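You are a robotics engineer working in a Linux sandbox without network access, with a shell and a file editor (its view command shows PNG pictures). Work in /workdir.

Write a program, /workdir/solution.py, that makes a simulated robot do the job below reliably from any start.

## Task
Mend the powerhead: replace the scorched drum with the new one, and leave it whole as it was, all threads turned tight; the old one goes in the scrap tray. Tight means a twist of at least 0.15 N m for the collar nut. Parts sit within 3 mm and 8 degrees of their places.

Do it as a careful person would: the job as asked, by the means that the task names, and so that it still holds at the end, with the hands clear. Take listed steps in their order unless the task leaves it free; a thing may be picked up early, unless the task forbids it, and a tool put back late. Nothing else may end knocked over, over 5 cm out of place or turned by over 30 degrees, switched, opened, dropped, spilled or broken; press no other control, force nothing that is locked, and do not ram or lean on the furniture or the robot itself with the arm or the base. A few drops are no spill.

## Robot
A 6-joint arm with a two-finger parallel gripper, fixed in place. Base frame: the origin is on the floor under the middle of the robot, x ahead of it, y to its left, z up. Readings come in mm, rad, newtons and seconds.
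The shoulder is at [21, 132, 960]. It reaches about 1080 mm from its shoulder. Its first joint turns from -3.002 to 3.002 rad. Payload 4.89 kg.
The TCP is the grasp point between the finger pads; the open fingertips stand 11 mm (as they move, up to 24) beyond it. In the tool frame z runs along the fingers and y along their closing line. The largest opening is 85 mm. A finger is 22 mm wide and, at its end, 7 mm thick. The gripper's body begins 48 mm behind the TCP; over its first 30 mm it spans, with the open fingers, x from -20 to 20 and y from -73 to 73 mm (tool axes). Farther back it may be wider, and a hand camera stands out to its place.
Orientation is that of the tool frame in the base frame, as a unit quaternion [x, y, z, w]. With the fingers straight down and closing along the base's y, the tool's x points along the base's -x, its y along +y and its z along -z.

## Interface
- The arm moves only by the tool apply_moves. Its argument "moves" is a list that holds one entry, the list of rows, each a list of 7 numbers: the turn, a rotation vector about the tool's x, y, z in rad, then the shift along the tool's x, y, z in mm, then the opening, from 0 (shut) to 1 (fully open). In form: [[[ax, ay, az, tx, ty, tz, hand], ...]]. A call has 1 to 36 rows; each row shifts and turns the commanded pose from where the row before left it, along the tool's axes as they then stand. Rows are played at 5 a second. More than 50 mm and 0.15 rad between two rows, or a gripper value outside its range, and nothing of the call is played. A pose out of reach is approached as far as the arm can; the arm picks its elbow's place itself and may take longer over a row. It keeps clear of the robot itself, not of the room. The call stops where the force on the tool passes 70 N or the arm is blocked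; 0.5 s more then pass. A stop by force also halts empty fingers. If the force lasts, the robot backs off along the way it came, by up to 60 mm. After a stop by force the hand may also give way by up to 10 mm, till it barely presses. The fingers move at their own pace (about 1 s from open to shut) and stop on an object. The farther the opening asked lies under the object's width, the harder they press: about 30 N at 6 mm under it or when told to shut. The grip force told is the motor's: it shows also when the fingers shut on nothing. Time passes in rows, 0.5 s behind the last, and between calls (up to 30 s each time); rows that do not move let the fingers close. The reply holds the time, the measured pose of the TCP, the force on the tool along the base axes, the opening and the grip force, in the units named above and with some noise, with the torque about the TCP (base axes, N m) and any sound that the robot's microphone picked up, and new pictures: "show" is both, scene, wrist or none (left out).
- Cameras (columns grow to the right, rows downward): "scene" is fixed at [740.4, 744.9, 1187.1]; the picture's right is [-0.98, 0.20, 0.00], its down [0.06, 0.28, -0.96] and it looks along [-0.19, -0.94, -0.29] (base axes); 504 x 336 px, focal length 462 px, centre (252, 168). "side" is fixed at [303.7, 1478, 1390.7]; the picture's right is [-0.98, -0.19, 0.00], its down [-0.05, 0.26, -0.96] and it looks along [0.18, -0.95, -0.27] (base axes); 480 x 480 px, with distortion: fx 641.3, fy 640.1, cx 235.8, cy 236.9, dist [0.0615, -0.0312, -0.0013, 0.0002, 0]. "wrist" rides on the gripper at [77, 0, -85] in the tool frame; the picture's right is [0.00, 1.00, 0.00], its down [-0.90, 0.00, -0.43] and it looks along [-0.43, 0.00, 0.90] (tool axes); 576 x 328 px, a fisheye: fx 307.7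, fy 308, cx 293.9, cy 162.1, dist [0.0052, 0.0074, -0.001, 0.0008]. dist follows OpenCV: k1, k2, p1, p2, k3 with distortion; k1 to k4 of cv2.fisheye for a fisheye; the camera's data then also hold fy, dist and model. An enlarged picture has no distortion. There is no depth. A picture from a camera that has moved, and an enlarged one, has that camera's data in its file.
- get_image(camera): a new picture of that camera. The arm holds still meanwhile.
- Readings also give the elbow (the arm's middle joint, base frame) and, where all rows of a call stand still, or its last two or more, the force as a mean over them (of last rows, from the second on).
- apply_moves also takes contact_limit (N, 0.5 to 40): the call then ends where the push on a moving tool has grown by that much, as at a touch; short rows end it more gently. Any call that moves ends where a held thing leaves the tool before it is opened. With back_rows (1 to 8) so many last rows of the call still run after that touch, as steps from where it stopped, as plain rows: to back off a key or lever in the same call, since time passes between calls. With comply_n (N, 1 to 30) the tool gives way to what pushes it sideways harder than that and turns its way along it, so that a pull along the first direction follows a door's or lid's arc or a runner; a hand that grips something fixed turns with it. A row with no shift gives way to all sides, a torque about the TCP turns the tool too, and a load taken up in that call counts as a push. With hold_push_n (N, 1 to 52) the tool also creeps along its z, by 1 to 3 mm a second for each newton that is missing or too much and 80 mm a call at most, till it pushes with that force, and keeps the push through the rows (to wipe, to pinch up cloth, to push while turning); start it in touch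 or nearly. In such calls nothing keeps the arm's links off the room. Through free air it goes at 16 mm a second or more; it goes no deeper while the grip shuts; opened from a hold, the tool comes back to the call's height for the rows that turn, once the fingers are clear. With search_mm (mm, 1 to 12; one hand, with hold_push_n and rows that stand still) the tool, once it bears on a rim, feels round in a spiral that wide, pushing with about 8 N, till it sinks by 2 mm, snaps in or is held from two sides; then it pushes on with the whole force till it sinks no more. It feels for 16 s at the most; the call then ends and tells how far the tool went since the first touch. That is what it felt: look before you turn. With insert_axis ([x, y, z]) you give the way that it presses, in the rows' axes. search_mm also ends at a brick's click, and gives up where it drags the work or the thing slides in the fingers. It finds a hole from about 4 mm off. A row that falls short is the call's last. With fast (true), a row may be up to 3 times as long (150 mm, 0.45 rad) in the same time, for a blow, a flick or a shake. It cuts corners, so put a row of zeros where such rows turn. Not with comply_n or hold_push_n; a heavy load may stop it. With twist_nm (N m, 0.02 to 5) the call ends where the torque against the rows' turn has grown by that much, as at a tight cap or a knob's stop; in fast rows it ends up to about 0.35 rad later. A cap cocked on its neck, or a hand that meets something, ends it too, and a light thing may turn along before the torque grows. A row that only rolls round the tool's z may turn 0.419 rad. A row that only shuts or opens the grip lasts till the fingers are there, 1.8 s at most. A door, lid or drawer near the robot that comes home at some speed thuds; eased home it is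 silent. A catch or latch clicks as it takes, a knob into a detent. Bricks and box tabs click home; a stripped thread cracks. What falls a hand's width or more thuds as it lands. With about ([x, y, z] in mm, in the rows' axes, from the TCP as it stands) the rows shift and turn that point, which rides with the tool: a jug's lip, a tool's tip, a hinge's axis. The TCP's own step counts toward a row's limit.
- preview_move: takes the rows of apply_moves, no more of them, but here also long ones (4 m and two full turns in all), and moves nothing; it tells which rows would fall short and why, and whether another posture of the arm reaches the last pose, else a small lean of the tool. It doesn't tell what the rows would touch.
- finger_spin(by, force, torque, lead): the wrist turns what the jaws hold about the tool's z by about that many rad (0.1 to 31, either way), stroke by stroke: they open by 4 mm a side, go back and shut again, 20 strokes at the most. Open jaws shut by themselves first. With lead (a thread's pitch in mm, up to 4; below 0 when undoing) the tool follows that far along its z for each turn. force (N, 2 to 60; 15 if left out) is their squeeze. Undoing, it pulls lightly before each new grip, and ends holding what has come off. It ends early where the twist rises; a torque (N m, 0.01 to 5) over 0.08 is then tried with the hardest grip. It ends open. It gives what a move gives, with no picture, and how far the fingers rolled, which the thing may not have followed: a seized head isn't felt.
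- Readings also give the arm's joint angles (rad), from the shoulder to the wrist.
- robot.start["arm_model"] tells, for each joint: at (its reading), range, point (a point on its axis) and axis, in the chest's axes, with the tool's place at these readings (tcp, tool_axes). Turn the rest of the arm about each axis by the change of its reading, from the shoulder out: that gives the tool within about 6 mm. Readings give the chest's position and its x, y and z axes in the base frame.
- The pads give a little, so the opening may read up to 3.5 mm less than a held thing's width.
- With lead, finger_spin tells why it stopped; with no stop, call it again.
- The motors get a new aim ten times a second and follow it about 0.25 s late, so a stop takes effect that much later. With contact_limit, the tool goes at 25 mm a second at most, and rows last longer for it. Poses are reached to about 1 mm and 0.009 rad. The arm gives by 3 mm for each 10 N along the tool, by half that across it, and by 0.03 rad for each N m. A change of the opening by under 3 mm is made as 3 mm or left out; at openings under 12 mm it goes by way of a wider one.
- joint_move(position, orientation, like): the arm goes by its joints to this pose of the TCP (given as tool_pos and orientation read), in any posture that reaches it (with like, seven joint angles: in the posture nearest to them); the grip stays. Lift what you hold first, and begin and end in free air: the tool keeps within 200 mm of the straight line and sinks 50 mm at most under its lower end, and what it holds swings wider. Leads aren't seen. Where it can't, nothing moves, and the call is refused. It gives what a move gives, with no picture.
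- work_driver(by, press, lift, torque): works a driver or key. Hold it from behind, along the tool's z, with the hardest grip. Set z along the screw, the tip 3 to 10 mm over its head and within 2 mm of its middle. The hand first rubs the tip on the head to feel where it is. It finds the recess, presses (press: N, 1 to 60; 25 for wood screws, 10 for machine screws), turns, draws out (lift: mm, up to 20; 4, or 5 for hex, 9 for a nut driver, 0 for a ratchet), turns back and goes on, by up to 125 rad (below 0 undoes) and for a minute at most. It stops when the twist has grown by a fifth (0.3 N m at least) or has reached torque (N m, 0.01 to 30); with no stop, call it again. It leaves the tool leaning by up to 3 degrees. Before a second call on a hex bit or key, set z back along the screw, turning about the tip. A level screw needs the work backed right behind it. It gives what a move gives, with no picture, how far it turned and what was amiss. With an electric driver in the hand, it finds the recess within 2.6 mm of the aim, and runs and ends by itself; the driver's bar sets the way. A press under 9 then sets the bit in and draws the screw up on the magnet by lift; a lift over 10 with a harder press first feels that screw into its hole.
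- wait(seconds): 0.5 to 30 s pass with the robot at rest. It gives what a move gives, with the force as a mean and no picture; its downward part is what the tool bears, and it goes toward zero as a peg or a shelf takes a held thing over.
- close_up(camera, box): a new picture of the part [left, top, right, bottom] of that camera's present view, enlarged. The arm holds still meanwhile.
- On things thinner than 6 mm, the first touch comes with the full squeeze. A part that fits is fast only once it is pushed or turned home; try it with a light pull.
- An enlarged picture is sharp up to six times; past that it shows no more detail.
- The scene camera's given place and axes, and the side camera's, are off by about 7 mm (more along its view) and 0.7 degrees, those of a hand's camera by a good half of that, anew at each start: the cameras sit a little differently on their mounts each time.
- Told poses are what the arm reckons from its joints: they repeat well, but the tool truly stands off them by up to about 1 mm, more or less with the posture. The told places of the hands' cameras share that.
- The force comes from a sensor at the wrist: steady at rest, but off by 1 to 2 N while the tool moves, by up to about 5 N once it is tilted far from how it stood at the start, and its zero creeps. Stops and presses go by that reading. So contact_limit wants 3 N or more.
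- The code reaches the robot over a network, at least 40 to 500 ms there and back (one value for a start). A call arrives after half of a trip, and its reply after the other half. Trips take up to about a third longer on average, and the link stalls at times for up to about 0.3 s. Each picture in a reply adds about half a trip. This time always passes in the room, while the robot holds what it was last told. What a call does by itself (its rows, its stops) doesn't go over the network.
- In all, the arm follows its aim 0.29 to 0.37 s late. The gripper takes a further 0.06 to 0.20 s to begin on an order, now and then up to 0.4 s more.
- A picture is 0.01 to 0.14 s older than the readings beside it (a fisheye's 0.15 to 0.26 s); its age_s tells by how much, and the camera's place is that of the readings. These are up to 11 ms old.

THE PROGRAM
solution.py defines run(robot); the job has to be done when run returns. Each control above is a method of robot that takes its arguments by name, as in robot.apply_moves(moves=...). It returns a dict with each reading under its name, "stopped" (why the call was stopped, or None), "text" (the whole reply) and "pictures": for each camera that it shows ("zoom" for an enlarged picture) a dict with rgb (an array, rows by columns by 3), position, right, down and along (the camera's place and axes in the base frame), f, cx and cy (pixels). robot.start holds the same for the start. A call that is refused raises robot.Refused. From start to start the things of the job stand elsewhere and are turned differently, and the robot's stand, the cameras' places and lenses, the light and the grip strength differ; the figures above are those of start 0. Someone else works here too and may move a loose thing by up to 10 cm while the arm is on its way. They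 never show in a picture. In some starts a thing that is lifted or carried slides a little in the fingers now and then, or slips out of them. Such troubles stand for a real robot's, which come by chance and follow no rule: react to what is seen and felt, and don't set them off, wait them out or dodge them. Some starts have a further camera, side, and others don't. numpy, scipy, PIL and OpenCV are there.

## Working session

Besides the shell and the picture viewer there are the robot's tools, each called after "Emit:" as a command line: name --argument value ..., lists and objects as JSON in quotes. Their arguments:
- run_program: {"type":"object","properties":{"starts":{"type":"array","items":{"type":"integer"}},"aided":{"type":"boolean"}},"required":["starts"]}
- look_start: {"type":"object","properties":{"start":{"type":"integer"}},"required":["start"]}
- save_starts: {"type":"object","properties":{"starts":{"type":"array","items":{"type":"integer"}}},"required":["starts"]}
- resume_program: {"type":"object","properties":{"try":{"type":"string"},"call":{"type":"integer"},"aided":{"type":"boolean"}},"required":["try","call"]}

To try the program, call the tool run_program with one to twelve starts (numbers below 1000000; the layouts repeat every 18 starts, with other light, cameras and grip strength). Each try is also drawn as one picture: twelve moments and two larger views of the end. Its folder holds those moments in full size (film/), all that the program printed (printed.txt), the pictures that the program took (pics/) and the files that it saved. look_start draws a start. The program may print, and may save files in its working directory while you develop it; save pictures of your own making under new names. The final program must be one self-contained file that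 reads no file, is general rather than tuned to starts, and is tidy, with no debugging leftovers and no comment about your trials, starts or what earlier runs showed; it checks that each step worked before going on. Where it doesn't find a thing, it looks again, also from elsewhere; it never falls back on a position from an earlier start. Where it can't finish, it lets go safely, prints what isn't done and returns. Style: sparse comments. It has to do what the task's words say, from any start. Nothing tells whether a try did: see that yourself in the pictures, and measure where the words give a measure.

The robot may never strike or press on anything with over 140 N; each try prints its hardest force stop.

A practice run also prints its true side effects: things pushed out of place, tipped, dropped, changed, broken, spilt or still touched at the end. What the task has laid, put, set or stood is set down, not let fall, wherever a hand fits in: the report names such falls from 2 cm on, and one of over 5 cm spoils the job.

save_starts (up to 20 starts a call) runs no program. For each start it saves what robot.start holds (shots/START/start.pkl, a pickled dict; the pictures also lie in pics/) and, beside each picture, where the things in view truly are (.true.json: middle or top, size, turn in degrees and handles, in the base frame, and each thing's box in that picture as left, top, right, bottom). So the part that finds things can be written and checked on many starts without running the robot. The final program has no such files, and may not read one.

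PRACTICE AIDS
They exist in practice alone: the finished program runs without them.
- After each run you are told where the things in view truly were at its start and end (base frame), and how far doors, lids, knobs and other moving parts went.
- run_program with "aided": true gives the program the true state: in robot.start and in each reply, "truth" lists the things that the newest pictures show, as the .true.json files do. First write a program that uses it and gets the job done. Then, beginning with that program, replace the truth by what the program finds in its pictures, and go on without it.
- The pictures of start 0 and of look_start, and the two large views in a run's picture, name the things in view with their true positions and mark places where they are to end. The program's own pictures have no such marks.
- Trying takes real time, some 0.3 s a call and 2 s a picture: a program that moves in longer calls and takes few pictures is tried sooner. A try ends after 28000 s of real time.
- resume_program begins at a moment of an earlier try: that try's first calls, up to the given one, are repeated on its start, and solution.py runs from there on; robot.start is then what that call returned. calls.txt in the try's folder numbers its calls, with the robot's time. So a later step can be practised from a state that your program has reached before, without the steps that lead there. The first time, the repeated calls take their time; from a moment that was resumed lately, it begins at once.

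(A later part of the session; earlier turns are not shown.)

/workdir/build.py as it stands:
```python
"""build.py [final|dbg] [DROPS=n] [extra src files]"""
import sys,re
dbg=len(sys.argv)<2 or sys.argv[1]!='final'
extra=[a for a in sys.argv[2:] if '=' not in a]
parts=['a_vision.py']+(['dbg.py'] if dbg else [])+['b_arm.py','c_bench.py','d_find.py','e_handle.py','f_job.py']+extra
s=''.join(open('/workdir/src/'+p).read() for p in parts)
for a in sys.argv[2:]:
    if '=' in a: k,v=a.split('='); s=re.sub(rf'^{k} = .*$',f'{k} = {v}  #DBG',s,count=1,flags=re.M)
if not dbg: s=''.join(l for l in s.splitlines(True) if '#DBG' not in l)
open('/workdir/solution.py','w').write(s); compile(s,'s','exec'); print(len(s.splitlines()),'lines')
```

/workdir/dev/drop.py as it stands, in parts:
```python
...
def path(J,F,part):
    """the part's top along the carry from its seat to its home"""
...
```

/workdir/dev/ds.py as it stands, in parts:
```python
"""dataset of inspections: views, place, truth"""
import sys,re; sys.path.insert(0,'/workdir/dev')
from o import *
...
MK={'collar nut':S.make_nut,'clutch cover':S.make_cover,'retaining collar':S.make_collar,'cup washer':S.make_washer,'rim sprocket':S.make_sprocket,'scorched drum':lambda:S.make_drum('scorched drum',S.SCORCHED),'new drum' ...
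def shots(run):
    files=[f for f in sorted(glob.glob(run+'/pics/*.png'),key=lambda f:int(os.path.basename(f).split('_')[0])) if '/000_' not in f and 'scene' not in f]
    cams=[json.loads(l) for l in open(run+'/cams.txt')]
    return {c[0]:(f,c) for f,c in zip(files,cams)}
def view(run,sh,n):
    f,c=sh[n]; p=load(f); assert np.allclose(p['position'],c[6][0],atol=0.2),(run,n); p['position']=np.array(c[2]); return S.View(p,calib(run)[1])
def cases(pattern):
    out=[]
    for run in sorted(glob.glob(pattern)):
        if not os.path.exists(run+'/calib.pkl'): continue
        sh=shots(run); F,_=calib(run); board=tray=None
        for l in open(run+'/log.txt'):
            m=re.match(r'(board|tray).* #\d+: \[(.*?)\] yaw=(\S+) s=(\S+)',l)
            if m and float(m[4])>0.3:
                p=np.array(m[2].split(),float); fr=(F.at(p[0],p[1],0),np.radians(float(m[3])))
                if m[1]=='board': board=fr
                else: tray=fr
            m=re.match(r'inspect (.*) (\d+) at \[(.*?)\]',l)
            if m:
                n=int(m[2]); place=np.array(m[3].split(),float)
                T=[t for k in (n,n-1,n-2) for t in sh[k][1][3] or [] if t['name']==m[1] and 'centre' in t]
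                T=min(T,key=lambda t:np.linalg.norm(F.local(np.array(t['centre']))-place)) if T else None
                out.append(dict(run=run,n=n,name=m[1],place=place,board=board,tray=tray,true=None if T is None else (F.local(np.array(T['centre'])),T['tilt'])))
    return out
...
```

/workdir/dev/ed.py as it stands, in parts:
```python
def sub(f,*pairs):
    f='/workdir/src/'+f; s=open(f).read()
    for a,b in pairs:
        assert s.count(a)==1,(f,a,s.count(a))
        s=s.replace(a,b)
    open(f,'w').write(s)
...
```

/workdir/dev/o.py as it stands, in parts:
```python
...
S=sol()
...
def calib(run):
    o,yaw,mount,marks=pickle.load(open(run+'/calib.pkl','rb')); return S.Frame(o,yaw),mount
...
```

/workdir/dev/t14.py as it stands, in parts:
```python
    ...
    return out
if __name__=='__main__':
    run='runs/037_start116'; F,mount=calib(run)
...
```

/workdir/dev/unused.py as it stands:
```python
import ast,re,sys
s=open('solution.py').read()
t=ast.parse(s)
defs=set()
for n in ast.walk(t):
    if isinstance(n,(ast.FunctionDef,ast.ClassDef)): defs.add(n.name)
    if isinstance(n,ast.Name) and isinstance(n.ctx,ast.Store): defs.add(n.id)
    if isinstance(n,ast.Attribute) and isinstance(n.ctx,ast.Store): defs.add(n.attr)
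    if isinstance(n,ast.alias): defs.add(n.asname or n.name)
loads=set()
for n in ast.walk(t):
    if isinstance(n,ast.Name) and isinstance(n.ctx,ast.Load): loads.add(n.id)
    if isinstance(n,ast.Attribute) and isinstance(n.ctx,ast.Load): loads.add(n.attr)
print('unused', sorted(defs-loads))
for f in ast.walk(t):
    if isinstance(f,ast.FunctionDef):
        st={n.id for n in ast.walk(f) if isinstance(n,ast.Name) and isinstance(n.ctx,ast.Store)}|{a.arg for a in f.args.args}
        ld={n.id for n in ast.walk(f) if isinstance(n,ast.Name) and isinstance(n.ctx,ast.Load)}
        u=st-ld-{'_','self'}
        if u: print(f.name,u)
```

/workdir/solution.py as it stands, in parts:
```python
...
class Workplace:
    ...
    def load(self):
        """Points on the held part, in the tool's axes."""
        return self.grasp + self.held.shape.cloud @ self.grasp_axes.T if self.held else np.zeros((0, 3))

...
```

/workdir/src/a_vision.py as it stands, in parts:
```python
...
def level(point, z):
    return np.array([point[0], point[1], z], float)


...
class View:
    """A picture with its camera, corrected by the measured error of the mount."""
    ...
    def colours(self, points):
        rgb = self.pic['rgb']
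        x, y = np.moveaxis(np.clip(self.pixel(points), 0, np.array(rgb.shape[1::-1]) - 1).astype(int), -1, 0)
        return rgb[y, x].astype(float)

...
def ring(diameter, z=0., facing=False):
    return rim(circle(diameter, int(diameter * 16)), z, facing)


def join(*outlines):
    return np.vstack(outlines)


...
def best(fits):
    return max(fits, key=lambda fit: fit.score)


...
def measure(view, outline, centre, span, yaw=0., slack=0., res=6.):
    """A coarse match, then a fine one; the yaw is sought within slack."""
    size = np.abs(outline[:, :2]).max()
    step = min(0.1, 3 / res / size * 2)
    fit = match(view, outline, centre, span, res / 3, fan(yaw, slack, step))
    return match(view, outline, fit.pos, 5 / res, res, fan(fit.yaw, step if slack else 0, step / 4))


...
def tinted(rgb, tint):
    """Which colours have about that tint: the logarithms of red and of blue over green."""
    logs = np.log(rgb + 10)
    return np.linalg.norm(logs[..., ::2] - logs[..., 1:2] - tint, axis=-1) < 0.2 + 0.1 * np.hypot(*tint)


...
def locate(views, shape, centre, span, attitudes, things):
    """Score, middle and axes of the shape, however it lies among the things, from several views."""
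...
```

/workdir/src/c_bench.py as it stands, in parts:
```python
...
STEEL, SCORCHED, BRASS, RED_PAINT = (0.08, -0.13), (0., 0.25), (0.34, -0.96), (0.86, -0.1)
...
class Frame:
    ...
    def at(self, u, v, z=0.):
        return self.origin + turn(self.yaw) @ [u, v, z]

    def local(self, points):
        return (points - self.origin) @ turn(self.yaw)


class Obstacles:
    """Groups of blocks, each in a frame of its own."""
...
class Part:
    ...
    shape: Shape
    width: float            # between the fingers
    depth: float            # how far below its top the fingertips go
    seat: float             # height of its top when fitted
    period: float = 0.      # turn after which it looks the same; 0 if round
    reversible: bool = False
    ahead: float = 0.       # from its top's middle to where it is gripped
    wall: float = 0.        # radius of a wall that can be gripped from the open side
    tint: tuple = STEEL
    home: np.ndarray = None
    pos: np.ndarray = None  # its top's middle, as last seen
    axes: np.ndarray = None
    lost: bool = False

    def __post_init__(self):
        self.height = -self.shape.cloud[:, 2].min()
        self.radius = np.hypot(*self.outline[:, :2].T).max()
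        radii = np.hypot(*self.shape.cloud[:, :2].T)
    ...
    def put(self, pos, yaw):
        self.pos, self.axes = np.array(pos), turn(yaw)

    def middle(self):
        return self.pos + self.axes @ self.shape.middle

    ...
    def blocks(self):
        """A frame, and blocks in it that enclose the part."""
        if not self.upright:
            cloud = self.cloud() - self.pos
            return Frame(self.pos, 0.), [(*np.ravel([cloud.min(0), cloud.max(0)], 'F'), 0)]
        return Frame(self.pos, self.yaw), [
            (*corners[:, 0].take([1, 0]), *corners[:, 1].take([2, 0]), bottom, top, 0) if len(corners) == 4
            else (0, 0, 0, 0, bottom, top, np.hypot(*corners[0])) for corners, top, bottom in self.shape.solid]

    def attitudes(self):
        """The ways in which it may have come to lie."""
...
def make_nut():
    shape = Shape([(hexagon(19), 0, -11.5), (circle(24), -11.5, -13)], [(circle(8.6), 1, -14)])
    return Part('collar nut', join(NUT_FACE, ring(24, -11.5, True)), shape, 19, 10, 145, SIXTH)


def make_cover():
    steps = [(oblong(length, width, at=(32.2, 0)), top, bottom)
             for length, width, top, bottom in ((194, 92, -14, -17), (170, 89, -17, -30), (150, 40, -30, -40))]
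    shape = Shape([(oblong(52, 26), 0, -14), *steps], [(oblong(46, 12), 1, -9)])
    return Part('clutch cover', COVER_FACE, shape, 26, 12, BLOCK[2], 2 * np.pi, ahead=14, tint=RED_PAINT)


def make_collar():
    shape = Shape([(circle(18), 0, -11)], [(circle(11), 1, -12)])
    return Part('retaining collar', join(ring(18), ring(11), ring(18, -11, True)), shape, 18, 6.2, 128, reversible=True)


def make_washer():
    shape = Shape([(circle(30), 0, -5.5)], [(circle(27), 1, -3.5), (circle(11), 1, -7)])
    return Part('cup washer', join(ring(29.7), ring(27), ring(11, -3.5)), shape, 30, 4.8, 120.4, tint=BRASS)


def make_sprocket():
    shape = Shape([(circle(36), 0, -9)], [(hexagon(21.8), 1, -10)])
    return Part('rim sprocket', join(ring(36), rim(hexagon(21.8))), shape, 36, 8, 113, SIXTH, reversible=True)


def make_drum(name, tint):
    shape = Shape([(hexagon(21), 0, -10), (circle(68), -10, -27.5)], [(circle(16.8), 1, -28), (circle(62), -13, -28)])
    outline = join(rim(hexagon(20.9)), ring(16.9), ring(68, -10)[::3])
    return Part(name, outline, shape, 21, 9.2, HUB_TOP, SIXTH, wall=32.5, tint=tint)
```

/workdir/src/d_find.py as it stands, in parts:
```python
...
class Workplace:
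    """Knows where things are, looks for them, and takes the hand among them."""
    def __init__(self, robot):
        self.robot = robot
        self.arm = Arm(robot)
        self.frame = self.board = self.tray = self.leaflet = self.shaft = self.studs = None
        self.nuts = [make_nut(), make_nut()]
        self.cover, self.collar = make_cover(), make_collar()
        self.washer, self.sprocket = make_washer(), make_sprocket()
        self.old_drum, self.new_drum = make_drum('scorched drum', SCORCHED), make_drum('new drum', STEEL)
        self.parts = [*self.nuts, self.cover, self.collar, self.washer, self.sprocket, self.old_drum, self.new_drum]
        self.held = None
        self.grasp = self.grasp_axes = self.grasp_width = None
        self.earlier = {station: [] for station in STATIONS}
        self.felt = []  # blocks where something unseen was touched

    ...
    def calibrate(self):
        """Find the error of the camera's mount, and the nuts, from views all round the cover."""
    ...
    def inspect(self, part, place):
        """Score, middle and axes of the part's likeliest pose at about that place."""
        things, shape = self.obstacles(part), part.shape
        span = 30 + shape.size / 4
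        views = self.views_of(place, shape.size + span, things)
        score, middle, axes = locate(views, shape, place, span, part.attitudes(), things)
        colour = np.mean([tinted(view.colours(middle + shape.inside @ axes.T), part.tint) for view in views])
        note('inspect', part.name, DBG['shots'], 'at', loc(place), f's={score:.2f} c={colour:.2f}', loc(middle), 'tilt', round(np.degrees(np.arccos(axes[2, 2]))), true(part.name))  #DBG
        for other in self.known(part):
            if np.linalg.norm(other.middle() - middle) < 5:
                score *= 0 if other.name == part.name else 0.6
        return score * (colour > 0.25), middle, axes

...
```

```bash
cd /workdir && python3 - <<'EOF'
import sys; sys.path.insert(0,'/workdir/dev')
from ed import sub
sub('c_bench.py',
("""    tint: tuple = STEEL
""","""    dish: float = 0.        # depth of a hollow in its top in which another part rests
    tint: tuple = STEEL
"""),
("else (0, 0, 0, 0, bottom, top, np.hypot(*corners[0])) for corners, top, bottom in self.shape.solid]",
 "else (0, 0, 0, 0, bottom, top - self.dish, np.hypot(*corners[0]))\n            for corners, top, bottom in self.shape.solid]"),
("""    return Part('cup washer', join(ring(29.7), ring(27), ring(11, -3.5)), shape, 30, 4.8, 120.4, tint=BRASS)""",
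"""    outline = join(ring(29.7), ring(27), ring(11, -3.5))
    return Part('cup washer', outline, shape, 30, 4.8, 120.4, dish=3.5, tint=BRASS)"""))
sub('d_find.py',("other.middle() - middle) < 5:","other.middle() - middle) < 4:"))
EOF
cat > dev/t15.py <<'EOF'
import sys; sys.path.insert(0,'/workdir/dev')
from ds import *
for run,ns in (('runs/040_start80',(89,96,99,112,128)),('runs/040_start81',(89,93,102,115,134,144))):
    F,_=calib(run); sh=shots(run)
    g=[(F,S.POWERHEAD_BLOCKS)]; P={}
    for n in ('new drum','rim sprocket','cup washer'):
        p=MK[n](); p.put(F.at(0,0,p.seat),F.yaw); g.append(p.blocks()); P[n]=p
    th=S.Obstacles(g); part=S.make_collar(); part.put(F.at(0,0,0),F.yaw)
    for c in cases(run):
        if c['n'] in ns:
            V=[view(run,sh,c['n']-k) for k in (2,1,0)]
            s,mid,ax=S.locate(V,part.shape,F.at(*c['place']),30+part.shape.size/4,part.attitudes(),th)
            print(run,c['n'],round(s,2),F.local(mid),round(np.degrees(np.arccos(ax[2,2]))),np.linalg.norm(P['cup washer'].middle()-mid).round(1))
EOF
python3 dev/t15.py; grep -n -A22 "def leads" src/d_find.py | cut -c1-140; grep -n -A16 "^def changes" src/a_vision.py
```

```text
runs/040_start80 89 1.14 [  0.    0.1 122.4] 1 4.8
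runs/040_start80 96 1.22 [  0.1  -0.1 122.7] 2 5.1
runs/040_start80 99 1.27 [ -0.    0.2 122.8] 1 5.1
runs/040_start80 112 1.02 [ -0.1   0.2 122.5] 1 4.8
runs/040_start80 128 1.26 [  0.1   0.  122.6] 1 4.9
runs/040_start81 89 1.07 [  0.   -0.1 122.9] 1 5.3
runs/040_start81 93 1.13 [  0.2   0.  123.1] 1 5.4
runs/040_start81 102 1.16 [  0.2   0.  123.2] 1 5.6
runs/040_start81 115 1.1 [  0.1  -0.2 123.4] 1 5.7
runs/040_start81 134 1.12 [  0.    0.  122.9] 1 5.2
runs/040_start81 144 1.18 [ -0.   -0.1 123.3] 1 5.6
263:    def leads(self, part):
264-        """Places where the part may lie, the likeliest first."""
265-        things, middle, rise = self.obstacles(part), part.middle(), part.shape.size / 2
266-        last = level(middle, min(middle[2], things.support(middle, part.radius) + rise))
267-        yield last
268-        look_from = lru_cache(None)(self.look_from)
269-        stations = sorted(STATIONS, key=lambda station: apart(self.frame.at(*station), last))
270-        for surveys, station in product((2, 1), stations):
271-            view = look_from(station)
272-            around = self.frame.at(station[0], station[1] + 40)
273-            spots = changes(self.earlier[station][:surveys], view, around, part.radius, part.tint)
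274-            note('changes', DBG['shots'], station, [loc(p)[:2].round().tolist() for p in spots], DBG['shares'], true(part.name))  #DBG
275-            for spot in spots[:6]:
276-                ray = np.linspace(view.pos, spot, 150)
277-                yield along_sight(view, spot, ray[np.argmax(things.gaps(ray) < 1), 2] + rise)
278-            fit = self.upright_match(part, view, station)
279-            if fit.score > 0.4:
280-                part.put(fit.pos, fit.yaw)
281-                yield part.middle()
282-
283-    def views_of(self, place, size, things):
284-        """Close views from three sides from which little hides the place."""
285-        arm = self.arm
246:def changes(earlier, view, centre, radius, tint, res=0.8):
247-    """Spots of about that radius and tint that no earlier view from the same place shows, the plainest first."""
248-    def soft(image):
249-        return cv2.GaussianBlur(np.sqrt(image + 8), (0, 0), 1.2)
250-
251-    image, seen = view.plan(centre, 230, res)
252-    new, near, mask = soft(image), np.ones((3, 3)), seen & tinted(image, tint)
253-    for old in (soft(other.plan(centre, 230, res)[0]) for other in earlier):
254-        old *= np.median(new[seen] / old[seen], axis=0)
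255-        mask &= np.maximum(new - cv2.dilate(old, near), cv2.erode(old, near) - new).max(-1) > 0.7
256-    share = cv2.GaussianBlur(mask.astype(np.float32), (0, 0), 0.6 * radius * res)
257-    rows, columns = np.nonzero((share > 0.1) & (share == maximum_filter(share, int(3 * radius * res))))
258-    DBG['shares'] = np.sort(share[rows, columns])[::-1]  #DBG
259-    return [centre + (np.array([columns[k], rows[k], len(mask) // 2]) - len(mask) // 2) / res
260-            for k in np.argsort(-share[rows, columns])]
261-
262-
```

```bash
cd /workdir && python3 build.py final && awk 'length>120' solution.py | wc -l && python3 dev/unused.py
```

```text
1767 lines
0
unused ['_', '__init__', '__post_init__']
```

Emit:
run_program --starts '[120,121,122,123,124,125,126,127,128,129,130,131]'

```text
start 120: the program ran to its end; ended at 737 s after 362 calls; force stops 0; side effects: none; picture: runs/041_start120/film.png
truly, at the start (base frame, mm): new drum middle [758.0, -90.0, 734.0], turned -118.0 degrees; clutch cover middle [586.0, -312.0, 846.0], turned -135.0 degrees; collar nut middle [564.0, -334.0, 859.0], turned -135.0 degrees; collar nut middle [530.0, -368.0, 859.0], turned -135.0 degrees; scorched drum middle [619.0, -279.0, 821.0], turned -135.0 degrees; scrap tray top [841.0, -184.0, 724.0], turned -135.0 degrees; clutch parts board middle [410.0, -467.0, 729.0], turned -135.0 degrees
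truly, at the end (base frame, mm): new drum middle [619.0, -279.0, 821.0], turned -135.0 degrees; clutch cover middle [587.0, -312.0, 846.0], turned -135.0 degrees; collar nut middle [564.0, -334.0, 859.0], turned -47.0 degrees; collar nut middle [530.0, -368.0, 859.0], turned -57.0 degrees; scorched drum middle [842.0, -184.0, 738.0], turned -135.0 degrees; scrap tray top [841.0, -184.0, 724.0], turned -135.0 degrees; scrap tray middle [841.0, -184.0, 734.0], turned -135.0 degrees
Done: the new drum is fitted, both nuts are tight, and the scorched drum is in the tray.

start 121: the program ran to its end; ended at 911 s after 423 calls; force stops 0; side effects: none; picture: runs/041_start121/film.png
truly, at the start (base frame, mm): new drum middle [786.0, -270.0, 734.0], turned -129.0 degrees; rim sprocket middle [654.0, -456.0, 829.0], turned -135.0 degrees; clutch cover middle [622.0, -488.0, 846.0], turned -135.0 degrees; collar nut middle [600.0, -510.0, 859.0], turned -135.0 degrees; collar nut middle [566.0, -544.0, 859.0], turned -135.0 degrees; scorched drum middle [654.0, -456.0, 821.0], turned -135.0 degrees; scrap tray top [877.0, -360.0, 724.0], turned -135.0 degrees
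truly, at the end (base frame, mm): new drum middle [655.0, -456.0, 821.0], turned -135.0 degrees; rim sprocket middle [655.0, -456.0, 829.0], turned -134.0 degrees; clutch cover middle [622.0, -488.0, 846.0], turned -135.0 degrees; collar nut middle [600.0, -510.0, 859.0], turned -119.0 degrees; collar nut middle [566.0, -544.0, 859.0], turned -62.0 degrees; scorched drum middle [877.0, -360.0, 738.0], turned -135.0 degrees; scrap tray top [877.0, -360.0, 724.0], turned -135.0 degrees; scrap tray middle [877.0, -360.0, 734.0], turned -135.0 degrees; clutch leaflet middle [864.0, -649.0, 853.0], turned -136.0 degrees
Done: the new drum is fitted, both nuts are tight, and the scorched drum is in the tray.

start 122: the program ran to its end; ended at 920 s after 384 calls; force stops 0; side effects: none; picture: runs/041_start122/film.png
truly, at the start (base frame, mm): new drum middle [823.0, -89.0, 734.0], turned -39.0 degrees; rim sprocket middle [654.0, -315.0, 829.0], turned -135.0 degrees; clutch cover middle [622.0, -347.0, 846.0], turned -135.0 degrees; collar nut middle [600.0, -369.0, 859.0], turned -135.0 degrees; collar nut middle [566.0, -403.0, 859.0], turned -135.0 degrees; scorched drum middle [654.0, -315.0, 821.0], turned -135.0 degrees; scrap tray top [877.0, -219.0, 724.0], turned -135.0 degrees
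truly, at the end (base frame, mm): new drum middle [654.0, -315.0, 821.0], turned -16.0 degrees; rim sprocket middle [654.0, -314.0, 829.0], turned -135.0 degrees; clutch cover middle [622.0, -347.0, 846.0], turned -135.0 degrees; collar nut middle [600.0, -369.0, 859.0], turned -47.0 degrees; collar nut middle [566.0, -403.0, 859.0], turned -55.0 degrees; scorched drum middle [877.0, -219.0, 738.0], turned -135.0 degrees; scrap tray top [877.0, -219.0, 724.0], turned -135.0 degrees; scrap tray middle [877.0, -219.0, 734.0], turned -135.0 degrees
Done: the new drum is fitted, both nuts are tight, and the scorched drum is in the tray.

start 123: the program ran to its end; ended at 1132 s after 499 calls; force stops 0; side effects: none; picture: runs/041_start123/film.png
truly, at the start (base frame, mm): new drum middle [828.0, -92.0, 734.0], turned 173.0 degrees; rim sprocket middle [654.0, -315.0, 829.0], turned -135.0 degrees; clutch cover middle [622.0, -347.0, 846.0], turned -135.0 degrees; collar nut middle [600.0, -369.0, 859.0], turned -135.0 degrees; collar nut middle [566.0, -403.0, 859.0], turned -135.0 degrees; scorched drum middle [654.0, -315.0, 821.0], turned -135.0 degrees; scrap tray top [877.0, -219.0, 724.0], turned -135.0 degrees
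truly, at the end (base frame, mm): new drum middle [654.0, -314.0, 821.0], turned 165.0 degrees; rim sprocket middle [653.0, -314.0, 829.0], turned -134.0 degrees; clutch cover middle [622.0, -348.0, 846.0], turned -135.0 degrees; collar nut middle [566.0, -403.0, 859.0], turned -177.0 degrees; collar nut middle [600.0, -369.0, 859.0], turned -50.0 degrees; scorched drum middle [876.0, -218.0, 738.0], turned -135.0 degrees; scrap tray top [877.0, -219.0, 724.0], turned -135.0 degrees; scrap tray middle [877.0, -219.0, 734.0], turned -135.0 degrees
Done: the new drum is fitted, both nuts are tight, and the scorched drum is in the tray.

start 124: the program ran to its end; ended at 969 s after 456 calls; force stops 0; side effects: none; picture: runs/041_start124/film.png
truly, at the start (base frame, mm): new drum middle [810.0, -125.0, 734.0], turned -148.0 degrees; clutch cover middle [622.0, -418.0, 846.0], turned -135.0 degrees; collar nut middle [600.0, -440.0, 859.0], turned -135.0 degrees; collar nut middle [566.0, -474.0, 859.0], turned -135.0 degrees; scorched drum middle [654.0, -385.0, 821.0], turned -135.0 degrees; scrap tray top [877.0, -290.0, 724.0], turned -135.0 degrees
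truly, at the end (base frame, mm): new drum middle [654.0, -385.0, 821.0], turned -135.0 degrees; clutch cover middle [622.0, -418.0, 846.0], turned -135.0 degrees; collar nut middle [600.0, -440.0, 859.0], turned 7.0 degrees; collar nut middle [566.0, -474.0, 859.0], turned -58.0 degrees; scorched drum middle [878.0, -289.0, 738.0], turned -135.0 degrees; scrap tray top [877.0, -290.0, 724.0], turned -135.0 degrees; scrap tray middle [877.0, -290.0, 734.0], turned -135.0 degrees
Done: the new drum is fitted, both nuts are tight, and the scorched drum is in the tray.

start 125: the program ran to its end; ended at 813 s after 367 calls; force stops 0; side effects: none; picture: runs/041_start125/film.png
truly, at the start (base frame, mm): new drum middle [613.0, -212.0, 734.0], turned 175.0 degrees; clutch cover middle [480.0, -418.0, 846.0], turned -135.0 degrees; collar nut middle [458.0, -440.0, 859.0], turned -135.0 degrees; collar nut middle [424.0, -474.0, 859.0], turned -135.0 degrees; scorched drum middle [513.0, -385.0, 821.0], turned -135.0 degrees; scrap tray top [736.0, -290.0, 724.0], turned -135.0 degrees; clutch parts board middle [304.0, -573.0, 729.0], turned -135.0 degrees
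truly, at the end (base frame, mm): new drum middle [513.0, -385.0, 821.0], turned 164.0 degrees; clutch cover middle [481.0, -418.0, 846.0], turned -135.0 degrees; collar nut middle [458.0, -440.0, 859.0], turned -63.0 degrees; collar nut middle [424.0, -474.0, 859.0], turned -72.0 degrees; scorched drum middle [735.0, -289.0, 738.0], turned -135.0 degrees; scrap tray top [736.0, -290.0, 724.0], turned -135.0 degrees; scrap tray middle [736.0, -290.0, 734.0], turned -135.0 degrees
Done: the new drum is fitted, both nuts are tight, and the scorched drum is in the tray.

start 126: the program ran to its end; ended at 822 s after 351 calls; force stops 0; side effects: none; picture: runs/041_start126/film.png
truly, at the start (base frame, mm): new drum middle [746.0, -3.0, 734.0], turned 161.0 degrees; clutch cover middle [586.0, -241.0, 846.0], turned -135.0 degrees; collar nut middle [564.0, -263.0, 859.0], turned -135.0 degrees; collar nut middle [530.0, -297.0, 859.0], turned -135.0 degrees; scorched drum middle [619.0, -208.0, 821.0], turned -135.0 degrees; scrap tray top [842.0, -113.0, 724.0], turned -135.0 degrees; clutch leaflet middle [731.0, -444.0, 853.0], turned -129.0 degrees; clutch parts board middle [410.0, -396.0, 729.0], turned -135.0 degrees
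truly, at the end (base frame, mm): new drum middle [619.0, -208.0, 821.0], turned 165.0 degrees; clutch cover middle [586.0, -241.0, 846.0], turned -135.0 degrees; collar nut middle [564.0, -263.0, 859.0], turned -44.0 degrees; collar nut middle [530.0, -297.0, 859.0], turned -51.0 degrees; scorched drum middle [841.0, -113.0, 738.0], turned -135.0 degrees; scrap tray top [842.0, -113.0, 724.0], turned -135.0 degrees; scrap tray middle [842.0, -113.0, 734.0], turned -135.0 degrees
Done: the new drum is fitted, both nuts are tight, and the scorched drum is in the tray.

start 127: the program ran to its end; ended at 788 s after 353 calls; force stops 0; side effects: none; picture: runs/041_start127/film.png
truly, at the start (base frame, mm): new drum middle [741.0, -234.0, 734.0], turned 43.0 degrees; clutch cover middle [586.0, -453.0, 846.0], turned -135.0 degrees; collar nut middle [564.0, -475.0, 859.0], turned -135.0 degrees; collar nut middle [530.0, -509.0, 859.0], turned -135.0 degrees; scorched drum middle [619.0, -421.0, 821.0], turned -135.0 degrees; scrap tray top [841.0, -325.0, 724.0], turned -135.0 degrees
truly, at the end (base frame, mm): new drum middle [619.0, -421.0, 821.0], turned 47.0 degrees; clutch cover middle [587.0, -453.0, 846.0], turned -135.0 degrees; collar nut middle [564.0, -475.0, 859.0], turned -56.0 degrees; collar nut middle [530.0, -509.0, 859.0], turned -63.0 degrees; scorched drum middle [841.0, -324.0, 738.0], turned -135.0 degrees; scrap tray top [841.0, -325.0, 724.0], turned -135.0 degrees; scrap tray middle [841.0, -325.0, 734.0], turned -135.0 degrees; clutch leaflet middle [833.0, -604.0, 853.0], turned -136.0 degrees
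Done: the new drum is fitted, both nuts are tight, and the scorched drum is in the tray.

start 128: the program ran to its end; ended at 840 s after 401 calls; force stops 0; side effects: none; picture: runs/041_start128/film.png
truly, at the start (base frame, mm): new drum middle [843.0, -69.0, 734.0], turned 47.0 degrees; clutch cover middle [657.0, -312.0, 846.0], turned -135.0 degrees; collar nut middle [635.0, -334.0, 859.0], turned -135.0 degrees; collar nut middle [601.0, -367.0, 859.0], turned -135.0 degrees; scorched drum middle [690.0, -279.0, 821.0], turned -135.0 degrees; scrap tray top [912.0, -183.0, 724.0], turned -135.0 degrees; clutch parts board middle [481.0, -466.0, 729.0], turned -135.0 degrees
truly, at the end (base frame, mm): new drum middle [690.0, -279.0, 821.0], turned 43.0 degrees; clutch cover middle [658.0, -312.0, 846.0], turned -135.0 degrees; collar nut middle [635.0, -334.0, 859.0], turned -45.0 degrees; collar nut middle [601.0, -367.0, 859.0], turned -53.0 degrees; scorched drum middle [911.0, -183.0, 738.0], turned -135.0 degrees; scrap tray top [912.0, -183.0, 724.0], turned -135.0 degrees; scrap tray middle [912.0, -183.0, 734.0], turned -135.0 degrees
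Done: the new drum is fitted, both nuts are tight, and the scorched drum is in the tray.

start 129: the program ran to its end; ended at 796 s after 352 calls; force stops 0; side effects: none; picture: runs/041_start129/film.png
truly, at the start (base frame, mm): new drum middle [699.0, -153.0, 734.0], turned 22.0 degrees; clutch cover middle [586.0, -383.0, 846.0], turned -135.0 degrees; collar nut middle [564.0, -404.0, 859.0], turned -135.0 degrees; collar nut middle [530.0, -438.0, 859.0], turned -135.0 degrees; scorched drum middle [619.0, -350.0, 821.0], turned -135.0 degrees; scrap tray top [834.0, -217.0, 724.0], turned -52.0 degrees; clutch parts board middle [410.0, -537.0, 729.0], turned -135.0 degrees
truly, at the end (base frame, mm): new drum middle [619.0, -350.0, 821.0], turned 43.0 degrees; clutch cover middle [586.0, -382.0, 846.0], turned -135.0 degrees; collar nut middle [564.0, -404.0, 859.0], turned -53.0 degrees; collar nut middle [530.0, -438.0, 859.0], turned -62.0 degrees; scorched drum middle [834.0, -216.0, 738.0], turned -135.0 degrees; scrap tray top [834.0, -217.0, 724.0], turned -52.0 degrees; scrap tray middle [834.0, -217.0, 734.0], turned -52.0 degrees; clutch leaflet middle [723.0, -516.0, 853.0], turned -134.0 degrees
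Done: the new drum is fitted, both nuts are tight, and the scorched drum is in the tray.

start 130: the program ran to its end; ended at 862 s after 408 calls; force stops 0; side effects: none; picture: runs/041_start130/film.png
truly, at the start (base frame, mm): new drum middle [890.0, -171.0, 734.0], turned -103.0 degrees; rim sprocket middle [725.0, -385.0, 829.0], turned -135.0 degrees; clutch cover middle [692.0, -418.0, 846.0], turned -135.0 degrees; collar nut middle [671.0, -440.0, 859.0], turned -135.0 degrees; collar nut middle [637.0, -474.0, 859.0], turned -135.0 degrees; scorched drum middle [725.0, -385.0, 821.0], turned -135.0 degrees; scrap tray top [948.0, -290.0, 724.0], turned -135.0 degrees
truly, at the end (base frame, mm): new drum middle [725.0, -385.0, 821.0], turned -75.0 degrees; rim sprocket middle [725.0, -385.0, 829.0], turned -136.0 degrees; clutch cover middle [693.0, -418.0, 846.0], turned -135.0 degrees; collar nut middle [671.0, -440.0, 859.0], turned -49.0 degrees; collar nut middle [637.0, -474.0, 859.0], turned -116.0 degrees; scorched drum middle [937.0, -288.0, 738.0], turned -135.0 degrees; scrap tray top [948.0, -290.0, 724.0], turned -135.0 degrees; scrap tray middle [948.0, -290.0, 734.0], turned -135.0 degrees
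Done: the new drum is fitted, both nuts are tight, and the scorched drum is in the tray.

start 131: the program ran to its end; ended at 917 s after 427 calls; force stops 0; side effects: none; picture: runs/041_start131/film.png
truly, at the start (base frame, mm): new drum middle [793.0, -188.0, 734.0], turned 53.0 degrees; rim sprocket middle [584.0, -456.0, 829.0], turned -135.0 degrees; clutch cover middle [551.0, -488.0, 846.0], turned -135.0 degrees; collar nut middle [529.0, -510.0, 859.0], turned -135.0 degrees; collar nut middle [495.0, -544.0, 859.0], turned -135.0 degrees; scorched drum middle [584.0, -456.0, 821.0], turned -135.0 degrees; scrap tray top [806.0, -360.0, 724.0], turned -135.0 degrees
truly, at the end (base frame, mm): new drum middle [584.0, -456.0, 821.0], turned 46.0 degrees; rim sprocket middle [584.0, -456.0, 829.0], turned -135.0 degrees; clutch cover middle [551.0, -489.0, 846.0], turned -135.0 degrees; collar nut middle [529.0, -510.0, 859.0], turned -120.0 degrees; collar nut middle [495.0, -544.0, 859.0], turned -69.0 degrees; scorched drum middle [806.0, -360.0, 738.0], turned -135.0 degrees; scrap tray top [806.0, -360.0, 724.0], turned -135.0 degrees; scrap tray middle [806.0, -360.0, 734.0], turned -135.0 degrees; clutch leaflet middle [807.0, -619.0, 853.0], turned -133.0 degrees
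Done: the new drum is fitted, both nuts are tight, and the scorched drum is in the tray.
```

View /workdir/runs/041_start123/film.png

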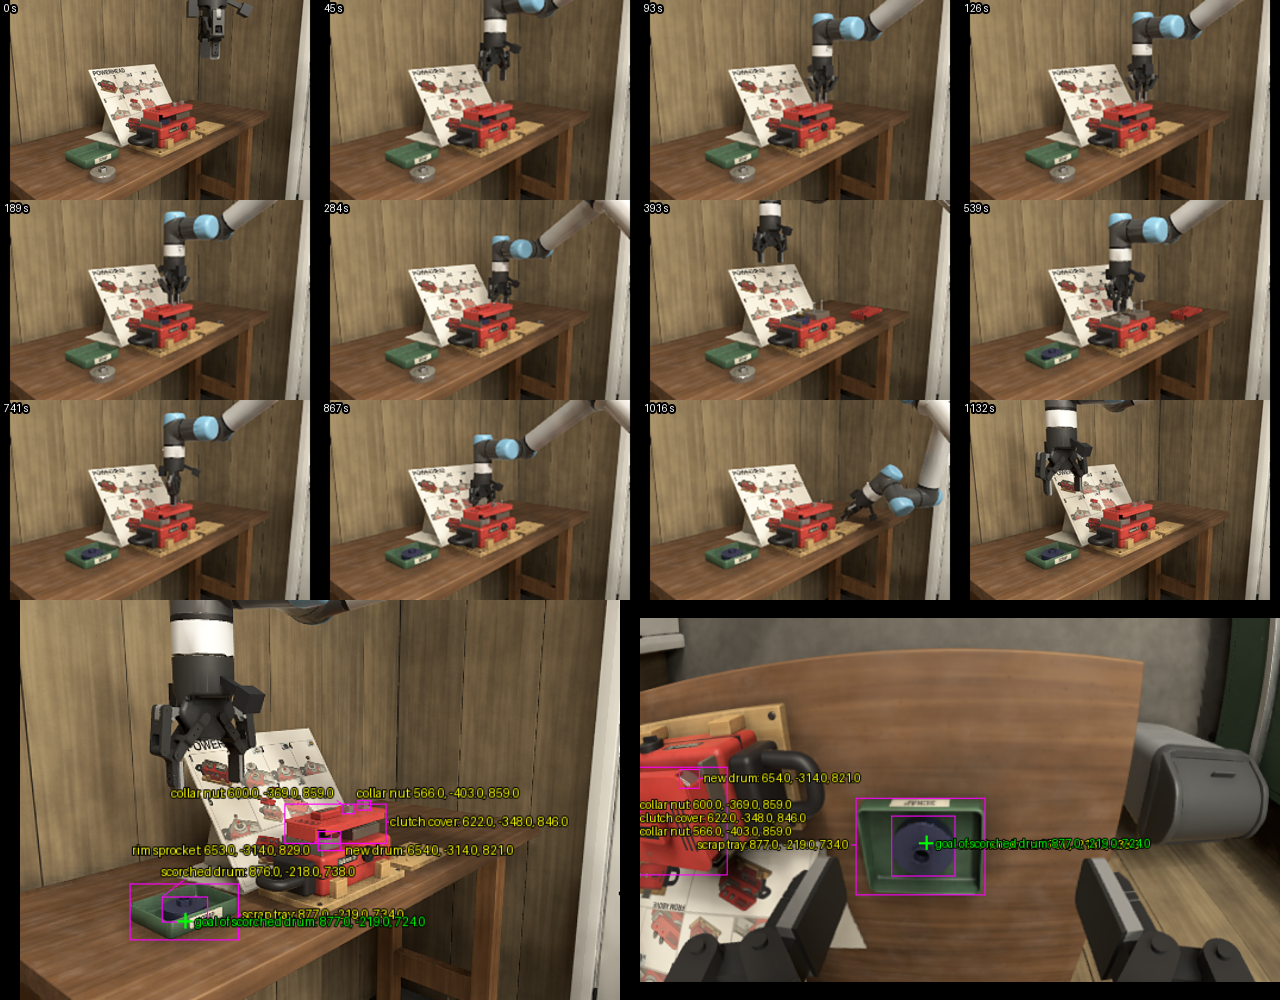

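```bash
cd /workdir && cp solution.py final_041.py && rm -rf src_041 && cp -r src src_041 && python3 - <<'EOF'
import glob,json,os,numpy as np
fs=sorted(glob.glob('runs/041_start123/pics/*.json'),key=lambda f:int(os.path.basename(f).split('_')[0]))
c,s=np.cos(np.radians(-135)),np.sin(np.radians(-135)); R=np.array([[c,-s,0],[s,c,0],[0,0,1]])
o=np.array([654,-315,720.])
out=[]
for f in fs:
    j=json.load(open(f)); p=np.array(j['position']); a=np.array(j['along'])
    out.append(f"{os.path.basename(f)[:-5]}:{((p-o)@R).round().astype(int).tolist()}")
print(' '.join(out).replace(', ',','))
EOF
```

```text
000_wrist:[-74,-316,413] 000_scene:[-687,-594,344] 000_side:[-1266,-1059,451] 002_wrist:[149,-32,425] 012_zoom:[7,-78,280] 015_zoom:[-25,-1,280] 017_zoom:[52,-77,365] 020_zoom:[129,-1,280] 022_zoom:[106,-78,280] 025_wrist:[-271,-118,323] 027_wrist:[-121,-116,325] 030_wrist:[29,-116,326] 032_wrist:[180,-116,324] 035_wrist:[329,-116,325] 037_wrist:[479,-116,325] 040_wrist:[119,43,385] 042_wrist:[-21,43,385] 045_zoom:[125,-76,280] 053_zoom:[124,-76,244] 081_zoom:[77,-78,280] 087_zoom:[77,-77,244] 105_zoom:[125,-44,260] 107_zoom:[191,-125,248] 110_zoom:[256,-44,178] 124_zoom:[134,32,195] 126_zoom:[198,-47,248] 129_zoom:[263,33,178] 131_wrist:[119,43,385] 133_wrist:[179,-116,324] 136_zoom:[318,-54,197] 138_zoom:[383,-134,197] 140_zoom:[449,-54,197] 154_zoom:[439,-56,148] 159_zoom:[440,-56,111] 167_zoom:[104,-1,281] 173_zoom:[104,1,242] 181_wrist:[480,-116,324] 183_wrist:[330,-116,326] 185_wrist:[180,-116,325] 187_wrist:[30,-117,325] 189_wrist:[-121,-116,325] 192_wrist:[-21,44,384] 194_wrist:[120,44,385] 196_zoom:[0,-76,262] 201_zoom:[-1,-77,230] 209_zoom:[-1,-76,255] 215_zoom:[0,-75,224] 223_zoom:[-1,-78,248] 228_zoom:[-1,-76,212] 236_zoom:[-1,-76,248] 240_zoom:[0,-76,214] 243_wrist:[-226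,12,196] 250_wrist:[-271,-117,324] 252_zoom:[0,-78,256] 254_zoom:[-267,-110,161] 260_zoom:[-269,-111,127] 263_zoom:[-1,-77,260] 272_zoom:[0,-78,241] 274_zoom:[275,-71,154] 279_zoom:[275,-70,119] 282_zoom:[0,-77,248] 295_zoom:[1,-77,241] 297_zoom:[404,-40,140] 302_zoom:[403,-42,109] 306_zoom:[-1,-77,251] 315_zoom:[-1,-77,252] 317_zoom:[335,-65,156] 323_zoom:[332,-64,124] 326_zoom:[-1,-76,254] 339_zoom:[0,-77,260] 344_zoom:[0,-77,262] 349_zoom:[-1,-77,231] 357_zoom:[611,26,174] 361_zoom:[612,26,138] 364_zoom:[104,0,297] 377_zoom:[104,1,271] 379_zoom:[334,-118,157] 384_zoom:[332,-117,122] 388_zoom:[100,73,270] 412_zoom:[123,62,271] 415_zoom:[400,-97,155] 417_zoom:[334,-46,178] 419_zoom:[399,-126,178] 422_zoom:[464,-47,178] 424_wrist:[329,-116,325] 426_zoom:[138,33,191] 428_zoom:[203,-47,247] 430_zoom:[268,33,178] 432_wrist:[479,-116,325] 434_wrist:[179,-117,324] 436_zoom:[14,-43,321] 438_zoom:[80,-122,321] 441_zoom:[146,-41,322] 443_wrist:[119,44,384] 456_zoom:[143,33,178] 458_zoom:[209,-47,242] 460_zoom:[273,33,178] 462_wrist:[179,-116,324] 464_zoom:[126,85,282] 466_zoom:[191,6,179] 468_zoom:[256,85,258] 481_zoom:[214,-6,211] 483_zoom:[279,-86,188] 485_zoom:[345,-7,188] 498_zoom:[235,-6,188] 500_zoom:[299,-86,188] 502_zoom:[365,-6,188] 516_zoom:[355,-46,157] 520_zoom:[285,-49,122] 524_zoom:[154,70,270] 548_zoom:[178,56,271] 551_wrist:[-271,-119,324]
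```

```bash
cd /workdir && python3 - <<'EOF'
from PIL import Image
names=['107_zoom','126_zoom','133_wrist','138_zoom','181_wrist','185_wrist']
ims=[Image.open(f'runs/041_start123/pics/{n}.png').convert('RGB') for n in names]
o=Image.new('RGB',(1152,984))
for k,i in enumerate(ims):
    i=i.resize((int(328*i.size[0]/i.size[1]),328)); o.paste(i,((k%2)*576,(k//2)*328))
o.save('/tmp/m.png')
EOF
sed -n 44,56p runs/041_start123/calls.txt | tr '\n' ';'; echo; sed -n 60,125p runs/041_start123/calls.txt | tr '\n' ';'
```

```text
44 76.5 s apply_moves;45 84.8 s apply_moves;46 93.3 s apply_moves;47 101.4 s apply_moves;48 109.5 s apply_moves;49 117.8 s apply_moves;50 126.0 s apply_moves;51 134.3 s apply_moves;52 135.9 s apply_moves;53 136.9 s apply_moves;54 139.3 s apply_moves;55 143.9 s apply_moves;56 145.7 s apply_moves;
60 152.4 s apply_moves;61 156.0 s apply_moves;62 156.2 s close_up;63 157.5 s apply_moves;64 159.0 s apply_moves;65 160.0 s apply_moves;66 161.6 s apply_moves;67 161.7 s close_up;68 164.6 s apply_moves;69 172.7 s apply_moves;70 180.9 s apply_moves;71 189.0 s apply_moves;72 197.1 s apply_moves;73 205.8 s apply_moves;74 214.0 s apply_moves;75 222.1 s apply_moves;76 223.6 s apply_moves;77 224.7 s apply_moves;78 227.0 s apply_moves;79 228.8 s apply_moves;80 231.0 s apply_moves;81 231.2 s close_up;82 233.4 s apply_moves;83 233.6 s close_up;84 236.0 s apply_moves;85 236.2 s close_up;86 253.0 s apply_moves;87 255.9 s apply_moves;88 257.5 s apply_moves;89 258.8 s apply_moves;90 260.4 s apply_moves;91 262.0 s apply_moves;92 267.7 s apply_moves;93 269.7 s apply_moves;94 271.4 s apply_moves;95 272.8 s apply_moves;96 278.2 s apply_moves;97 278.4 s close_up;98 280.8 s apply_moves;99 280.9 s close_up;100 283.6 s apply_moves;101 283.7 s close_up;102 294.5 s apply_moves;103 294.6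 s get_image;104 297.4 s apply_moves;105 297.6 s get_image;106 300.9 s apply_moves;107 301.0 s close_up;108 303.3 s apply_moves;109 303.4 s close_up;110 305.7 s apply_moves;111 305.8 s close_up;112 317.3 s apply_moves;113 320.4 s apply_moves;114 321.8 s apply_moves;115 323.1 s apply_moves;116 324.7 s apply_moves;117 326.5 s apply_moves;118 328.7 s apply_moves;119 330.7 s apply_moves;120 332.3 s apply_moves;121 333.6 s apply_moves;122 335.0 s apply_moves;123 335.1 s close_up;124 336.4 s apply_moves;125 338.0 s apply_moves;
```

View /tmp/m.png

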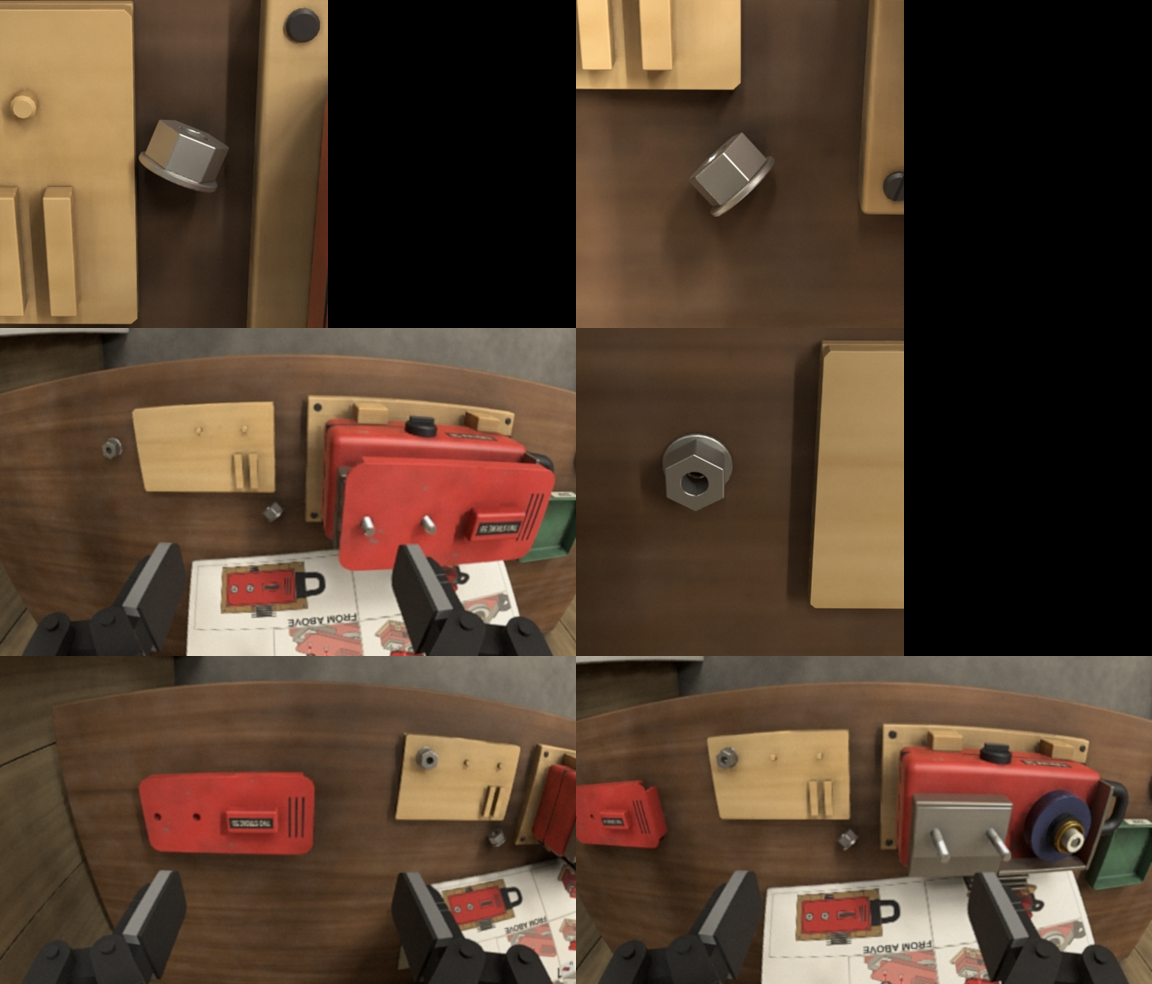

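```bash
cd /workdir && cat > dev/recal.py <<'EOF'
"""calibration of a run without a log, from its pictures"""
import sys; sys.path.insert(0,'/workdir/dev')
from ds import *
def pics(run):
    return {int(os.path.basename(f).split('_')[0]):f for f in glob.glob(run+'/pics/*.png') if '/000_' not in f}
def recal(run,origin):
    P=pics(run); zs=[P[k] for k in sorted(P) if 'zoom' in P[k]][:5]
    class A:
        opening=0
        def shift(s,*a,**k): pass
        move=shift
        def close_up(s,*a): return S.View(load(zs.pop(0)))
    w=S.Workplace.__new__(S.Workplace); w.arm=A(); w.frame=S.Frame(np.array(origin,float),np.radians(-135))
    w.nuts=[S.make_nut(),S.make_nut()]; w.cover=S.make_cover(); w.collar=S.make_collar(); w.washer=S.make_washer(); w.sprocket=S.make_sprocket(); w.old_drum=S.make_drum('d',S.STEEL)
    w.calibrate(); pickle.dump((w.frame.origin,w.frame.yaw,w.arm.mount,None),open(run+'/calib.pkl','wb')); return w
if __name__=='__main__':
    run='runs/041_start123'; w=recal(run,(654,-315,720)); F=w.frame; P=pics(run); m=w.arm.mount; print(F.origin,np.degrees(F.yaw),m)
    V=lambda *ns:[S.View(load(P[n]),m) for n in ns]
    b=S.best(S.measure(v,S.BOARD,F.at(290,0,10),110,F.yaw,0.6,2) for v in V(32,35)); B=S.Frame(S.level(b.pos,720),b.yaw); print('board',F.local(b.pos))
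    other=S.make_nut(); other.put(F.at(F.local(b.pos)[0]+125,-25,13),F.yaw); print('other',F.local(other.middle()))
    nut=S.make_nut(); nut.put(F.at(0,0),0)
    for ns,place in (((105,107,110),(191,-17,7)),((124,126,129),(198,60,7)),((136,138,140),(383,-27,7))):
        for g in ([other.blocks()],[]):
            th=S.Obstacles([(F,S.POWERHEAD_BLOCKS),(B,S.BOARD_BLOCKS),w.cover.blocks()]+g)
            s,mid,ax=S.locate(V(*ns),nut.shape,F.at(*place),30+nut.shape.size/4,nut.attitudes(),th)
            print(ns,len(g),round(s,2),F.local(mid),round(np.degrees(np.arccos(ax[2,2]))),np.mean([S.tinted(v.colours(mid+nut.shape.inside@ax.T),nut.tint) for v in V(*ns)]).round(2))
EOF
python3 dev/recal.py; sed -n '/def inspect/,/def adopt/p;/def search/,$p' src/d_find.py | grep -v DBG
```

```text
[ 654.9 -314.7  720. ] -134.97844572638022 [ 1.9 -0.6  3.1 -0.   0.   0. ]
board [280.1 -15.4  10. ]
other [405.1 -25.    6.5]
(105, 107, 110) 1 0.83 [185.4 -23.5   9.7] 101 0.97
(105, 107, 110) 0 0.83 [185.4 -23.5   9.7] 101 0.97
(124, 126, 129) 1 0.38 [202.8  60.   10.6] 96 0.99
(124, 126, 129) 0 0.38 [202.8  60.   10.6] 96 0.99
(136, 138, 140) 1 1.31 [399.8 -20.2   6.2] 1 0.99
(136, 138, 140) 0 1.31 [399.8 -20.2   6.2] 1 0.99
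    def inspect(self, part, place):
        """Score, middle and axes of the part's likeliest pose at about that place."""
        things, shape = self.obstacles(part), part.shape
        span = 30 + shape.size / 4
        views = self.views_of(place, shape.size + span, things)
        score, middle, axes = locate(views, shape, place, span, part.attitudes(), things)
        colour = np.mean([tinted(view.colours(middle + shape.inside @ axes.T), part.tint) for view in views])
        for other in self.known(part):
            if np.linalg.norm(other.middle() - middle) < 4:
                score *= 0 if other.name == part.name else 0.6
        return score * (colour > 0.25), middle, axes

    def adopt(self, part, middle, axes):
    def search(self, part, trust_last):
        """Follow the leads until the part is plainly seen, or else settle for the best sighting."""
        tried, sightings, last = [], [], part.middle()
        for place in self.leads(part):
            for score, middle, axes in sightings:
                if score > 0.42 and np.linalg.norm(middle - place) < 15 and trust_last:
                    return self.adopt(part, middle, axes)
            while self.frame.local(place)[1] > FRONT_EDGE and all(np.linalg.norm(place - p) > 18 for p in tried):
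                score, middle, axes = self.inspect(part, place)
                expected = trust_last and np.linalg.norm(middle - last) < 20
                if score > (0.5 if expected else 0.65 if apart(middle, place) < 20 else 0.95):
                    return self.adopt(part, middle, axes)
                tried.append(place)
                sightings.append((score, middle, axes))
                if score > 0.3:
                    place = middle
        sightings = [(score - apart(middle, last) / 1500, middle, axes)
                     for score, middle, axes in sightings if score > 0.35]
        if not sightings:
            raise Trouble(f'the {part.name} was not found')
        self.adopt(part, *max(sightings, key=lambda sighting: sighting[0])[1:])
```

```bash
cd /workdir && sed -n 52,62p runs/041_start123/calls.txt | tr '\n' ';'; cat > solution.py <<'EOF'
import numpy as np
def run(robot):
    r = robot.start
    c,s=np.cos(np.radians(-135)),np.sin(np.radians(-135)); R=np.array([[c,-s,0],[s,c,0],[0,0,1]]); o=np.array([654.9,-314.7,720.])
    print(((np.array(r['tool_pos'])-o)@R).round(1), {k: r[k] for k in ('ft_force', 'gripper_width', 'stopped')})
    r = robot.get_image(camera='wrist')
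    for t in r['truth']:
        if t['name'] in ('collar nut',): print(((np.array(t['centre'])-o)@R).round(1), t['tilt'], t['foot_top_z'])
EOF
```

```text
52 135.9 s apply_moves;53 136.9 s apply_moves;54 139.3 s apply_moves;55 143.9 s apply_moves;56 145.7 s apply_moves;57 147.1 s apply_moves;58 149.5 s apply_moves;59 151.1 s apply_moves;60 152.4 s apply_moves;61 156.0 s apply_moves;62 156.2 s close_up;
```

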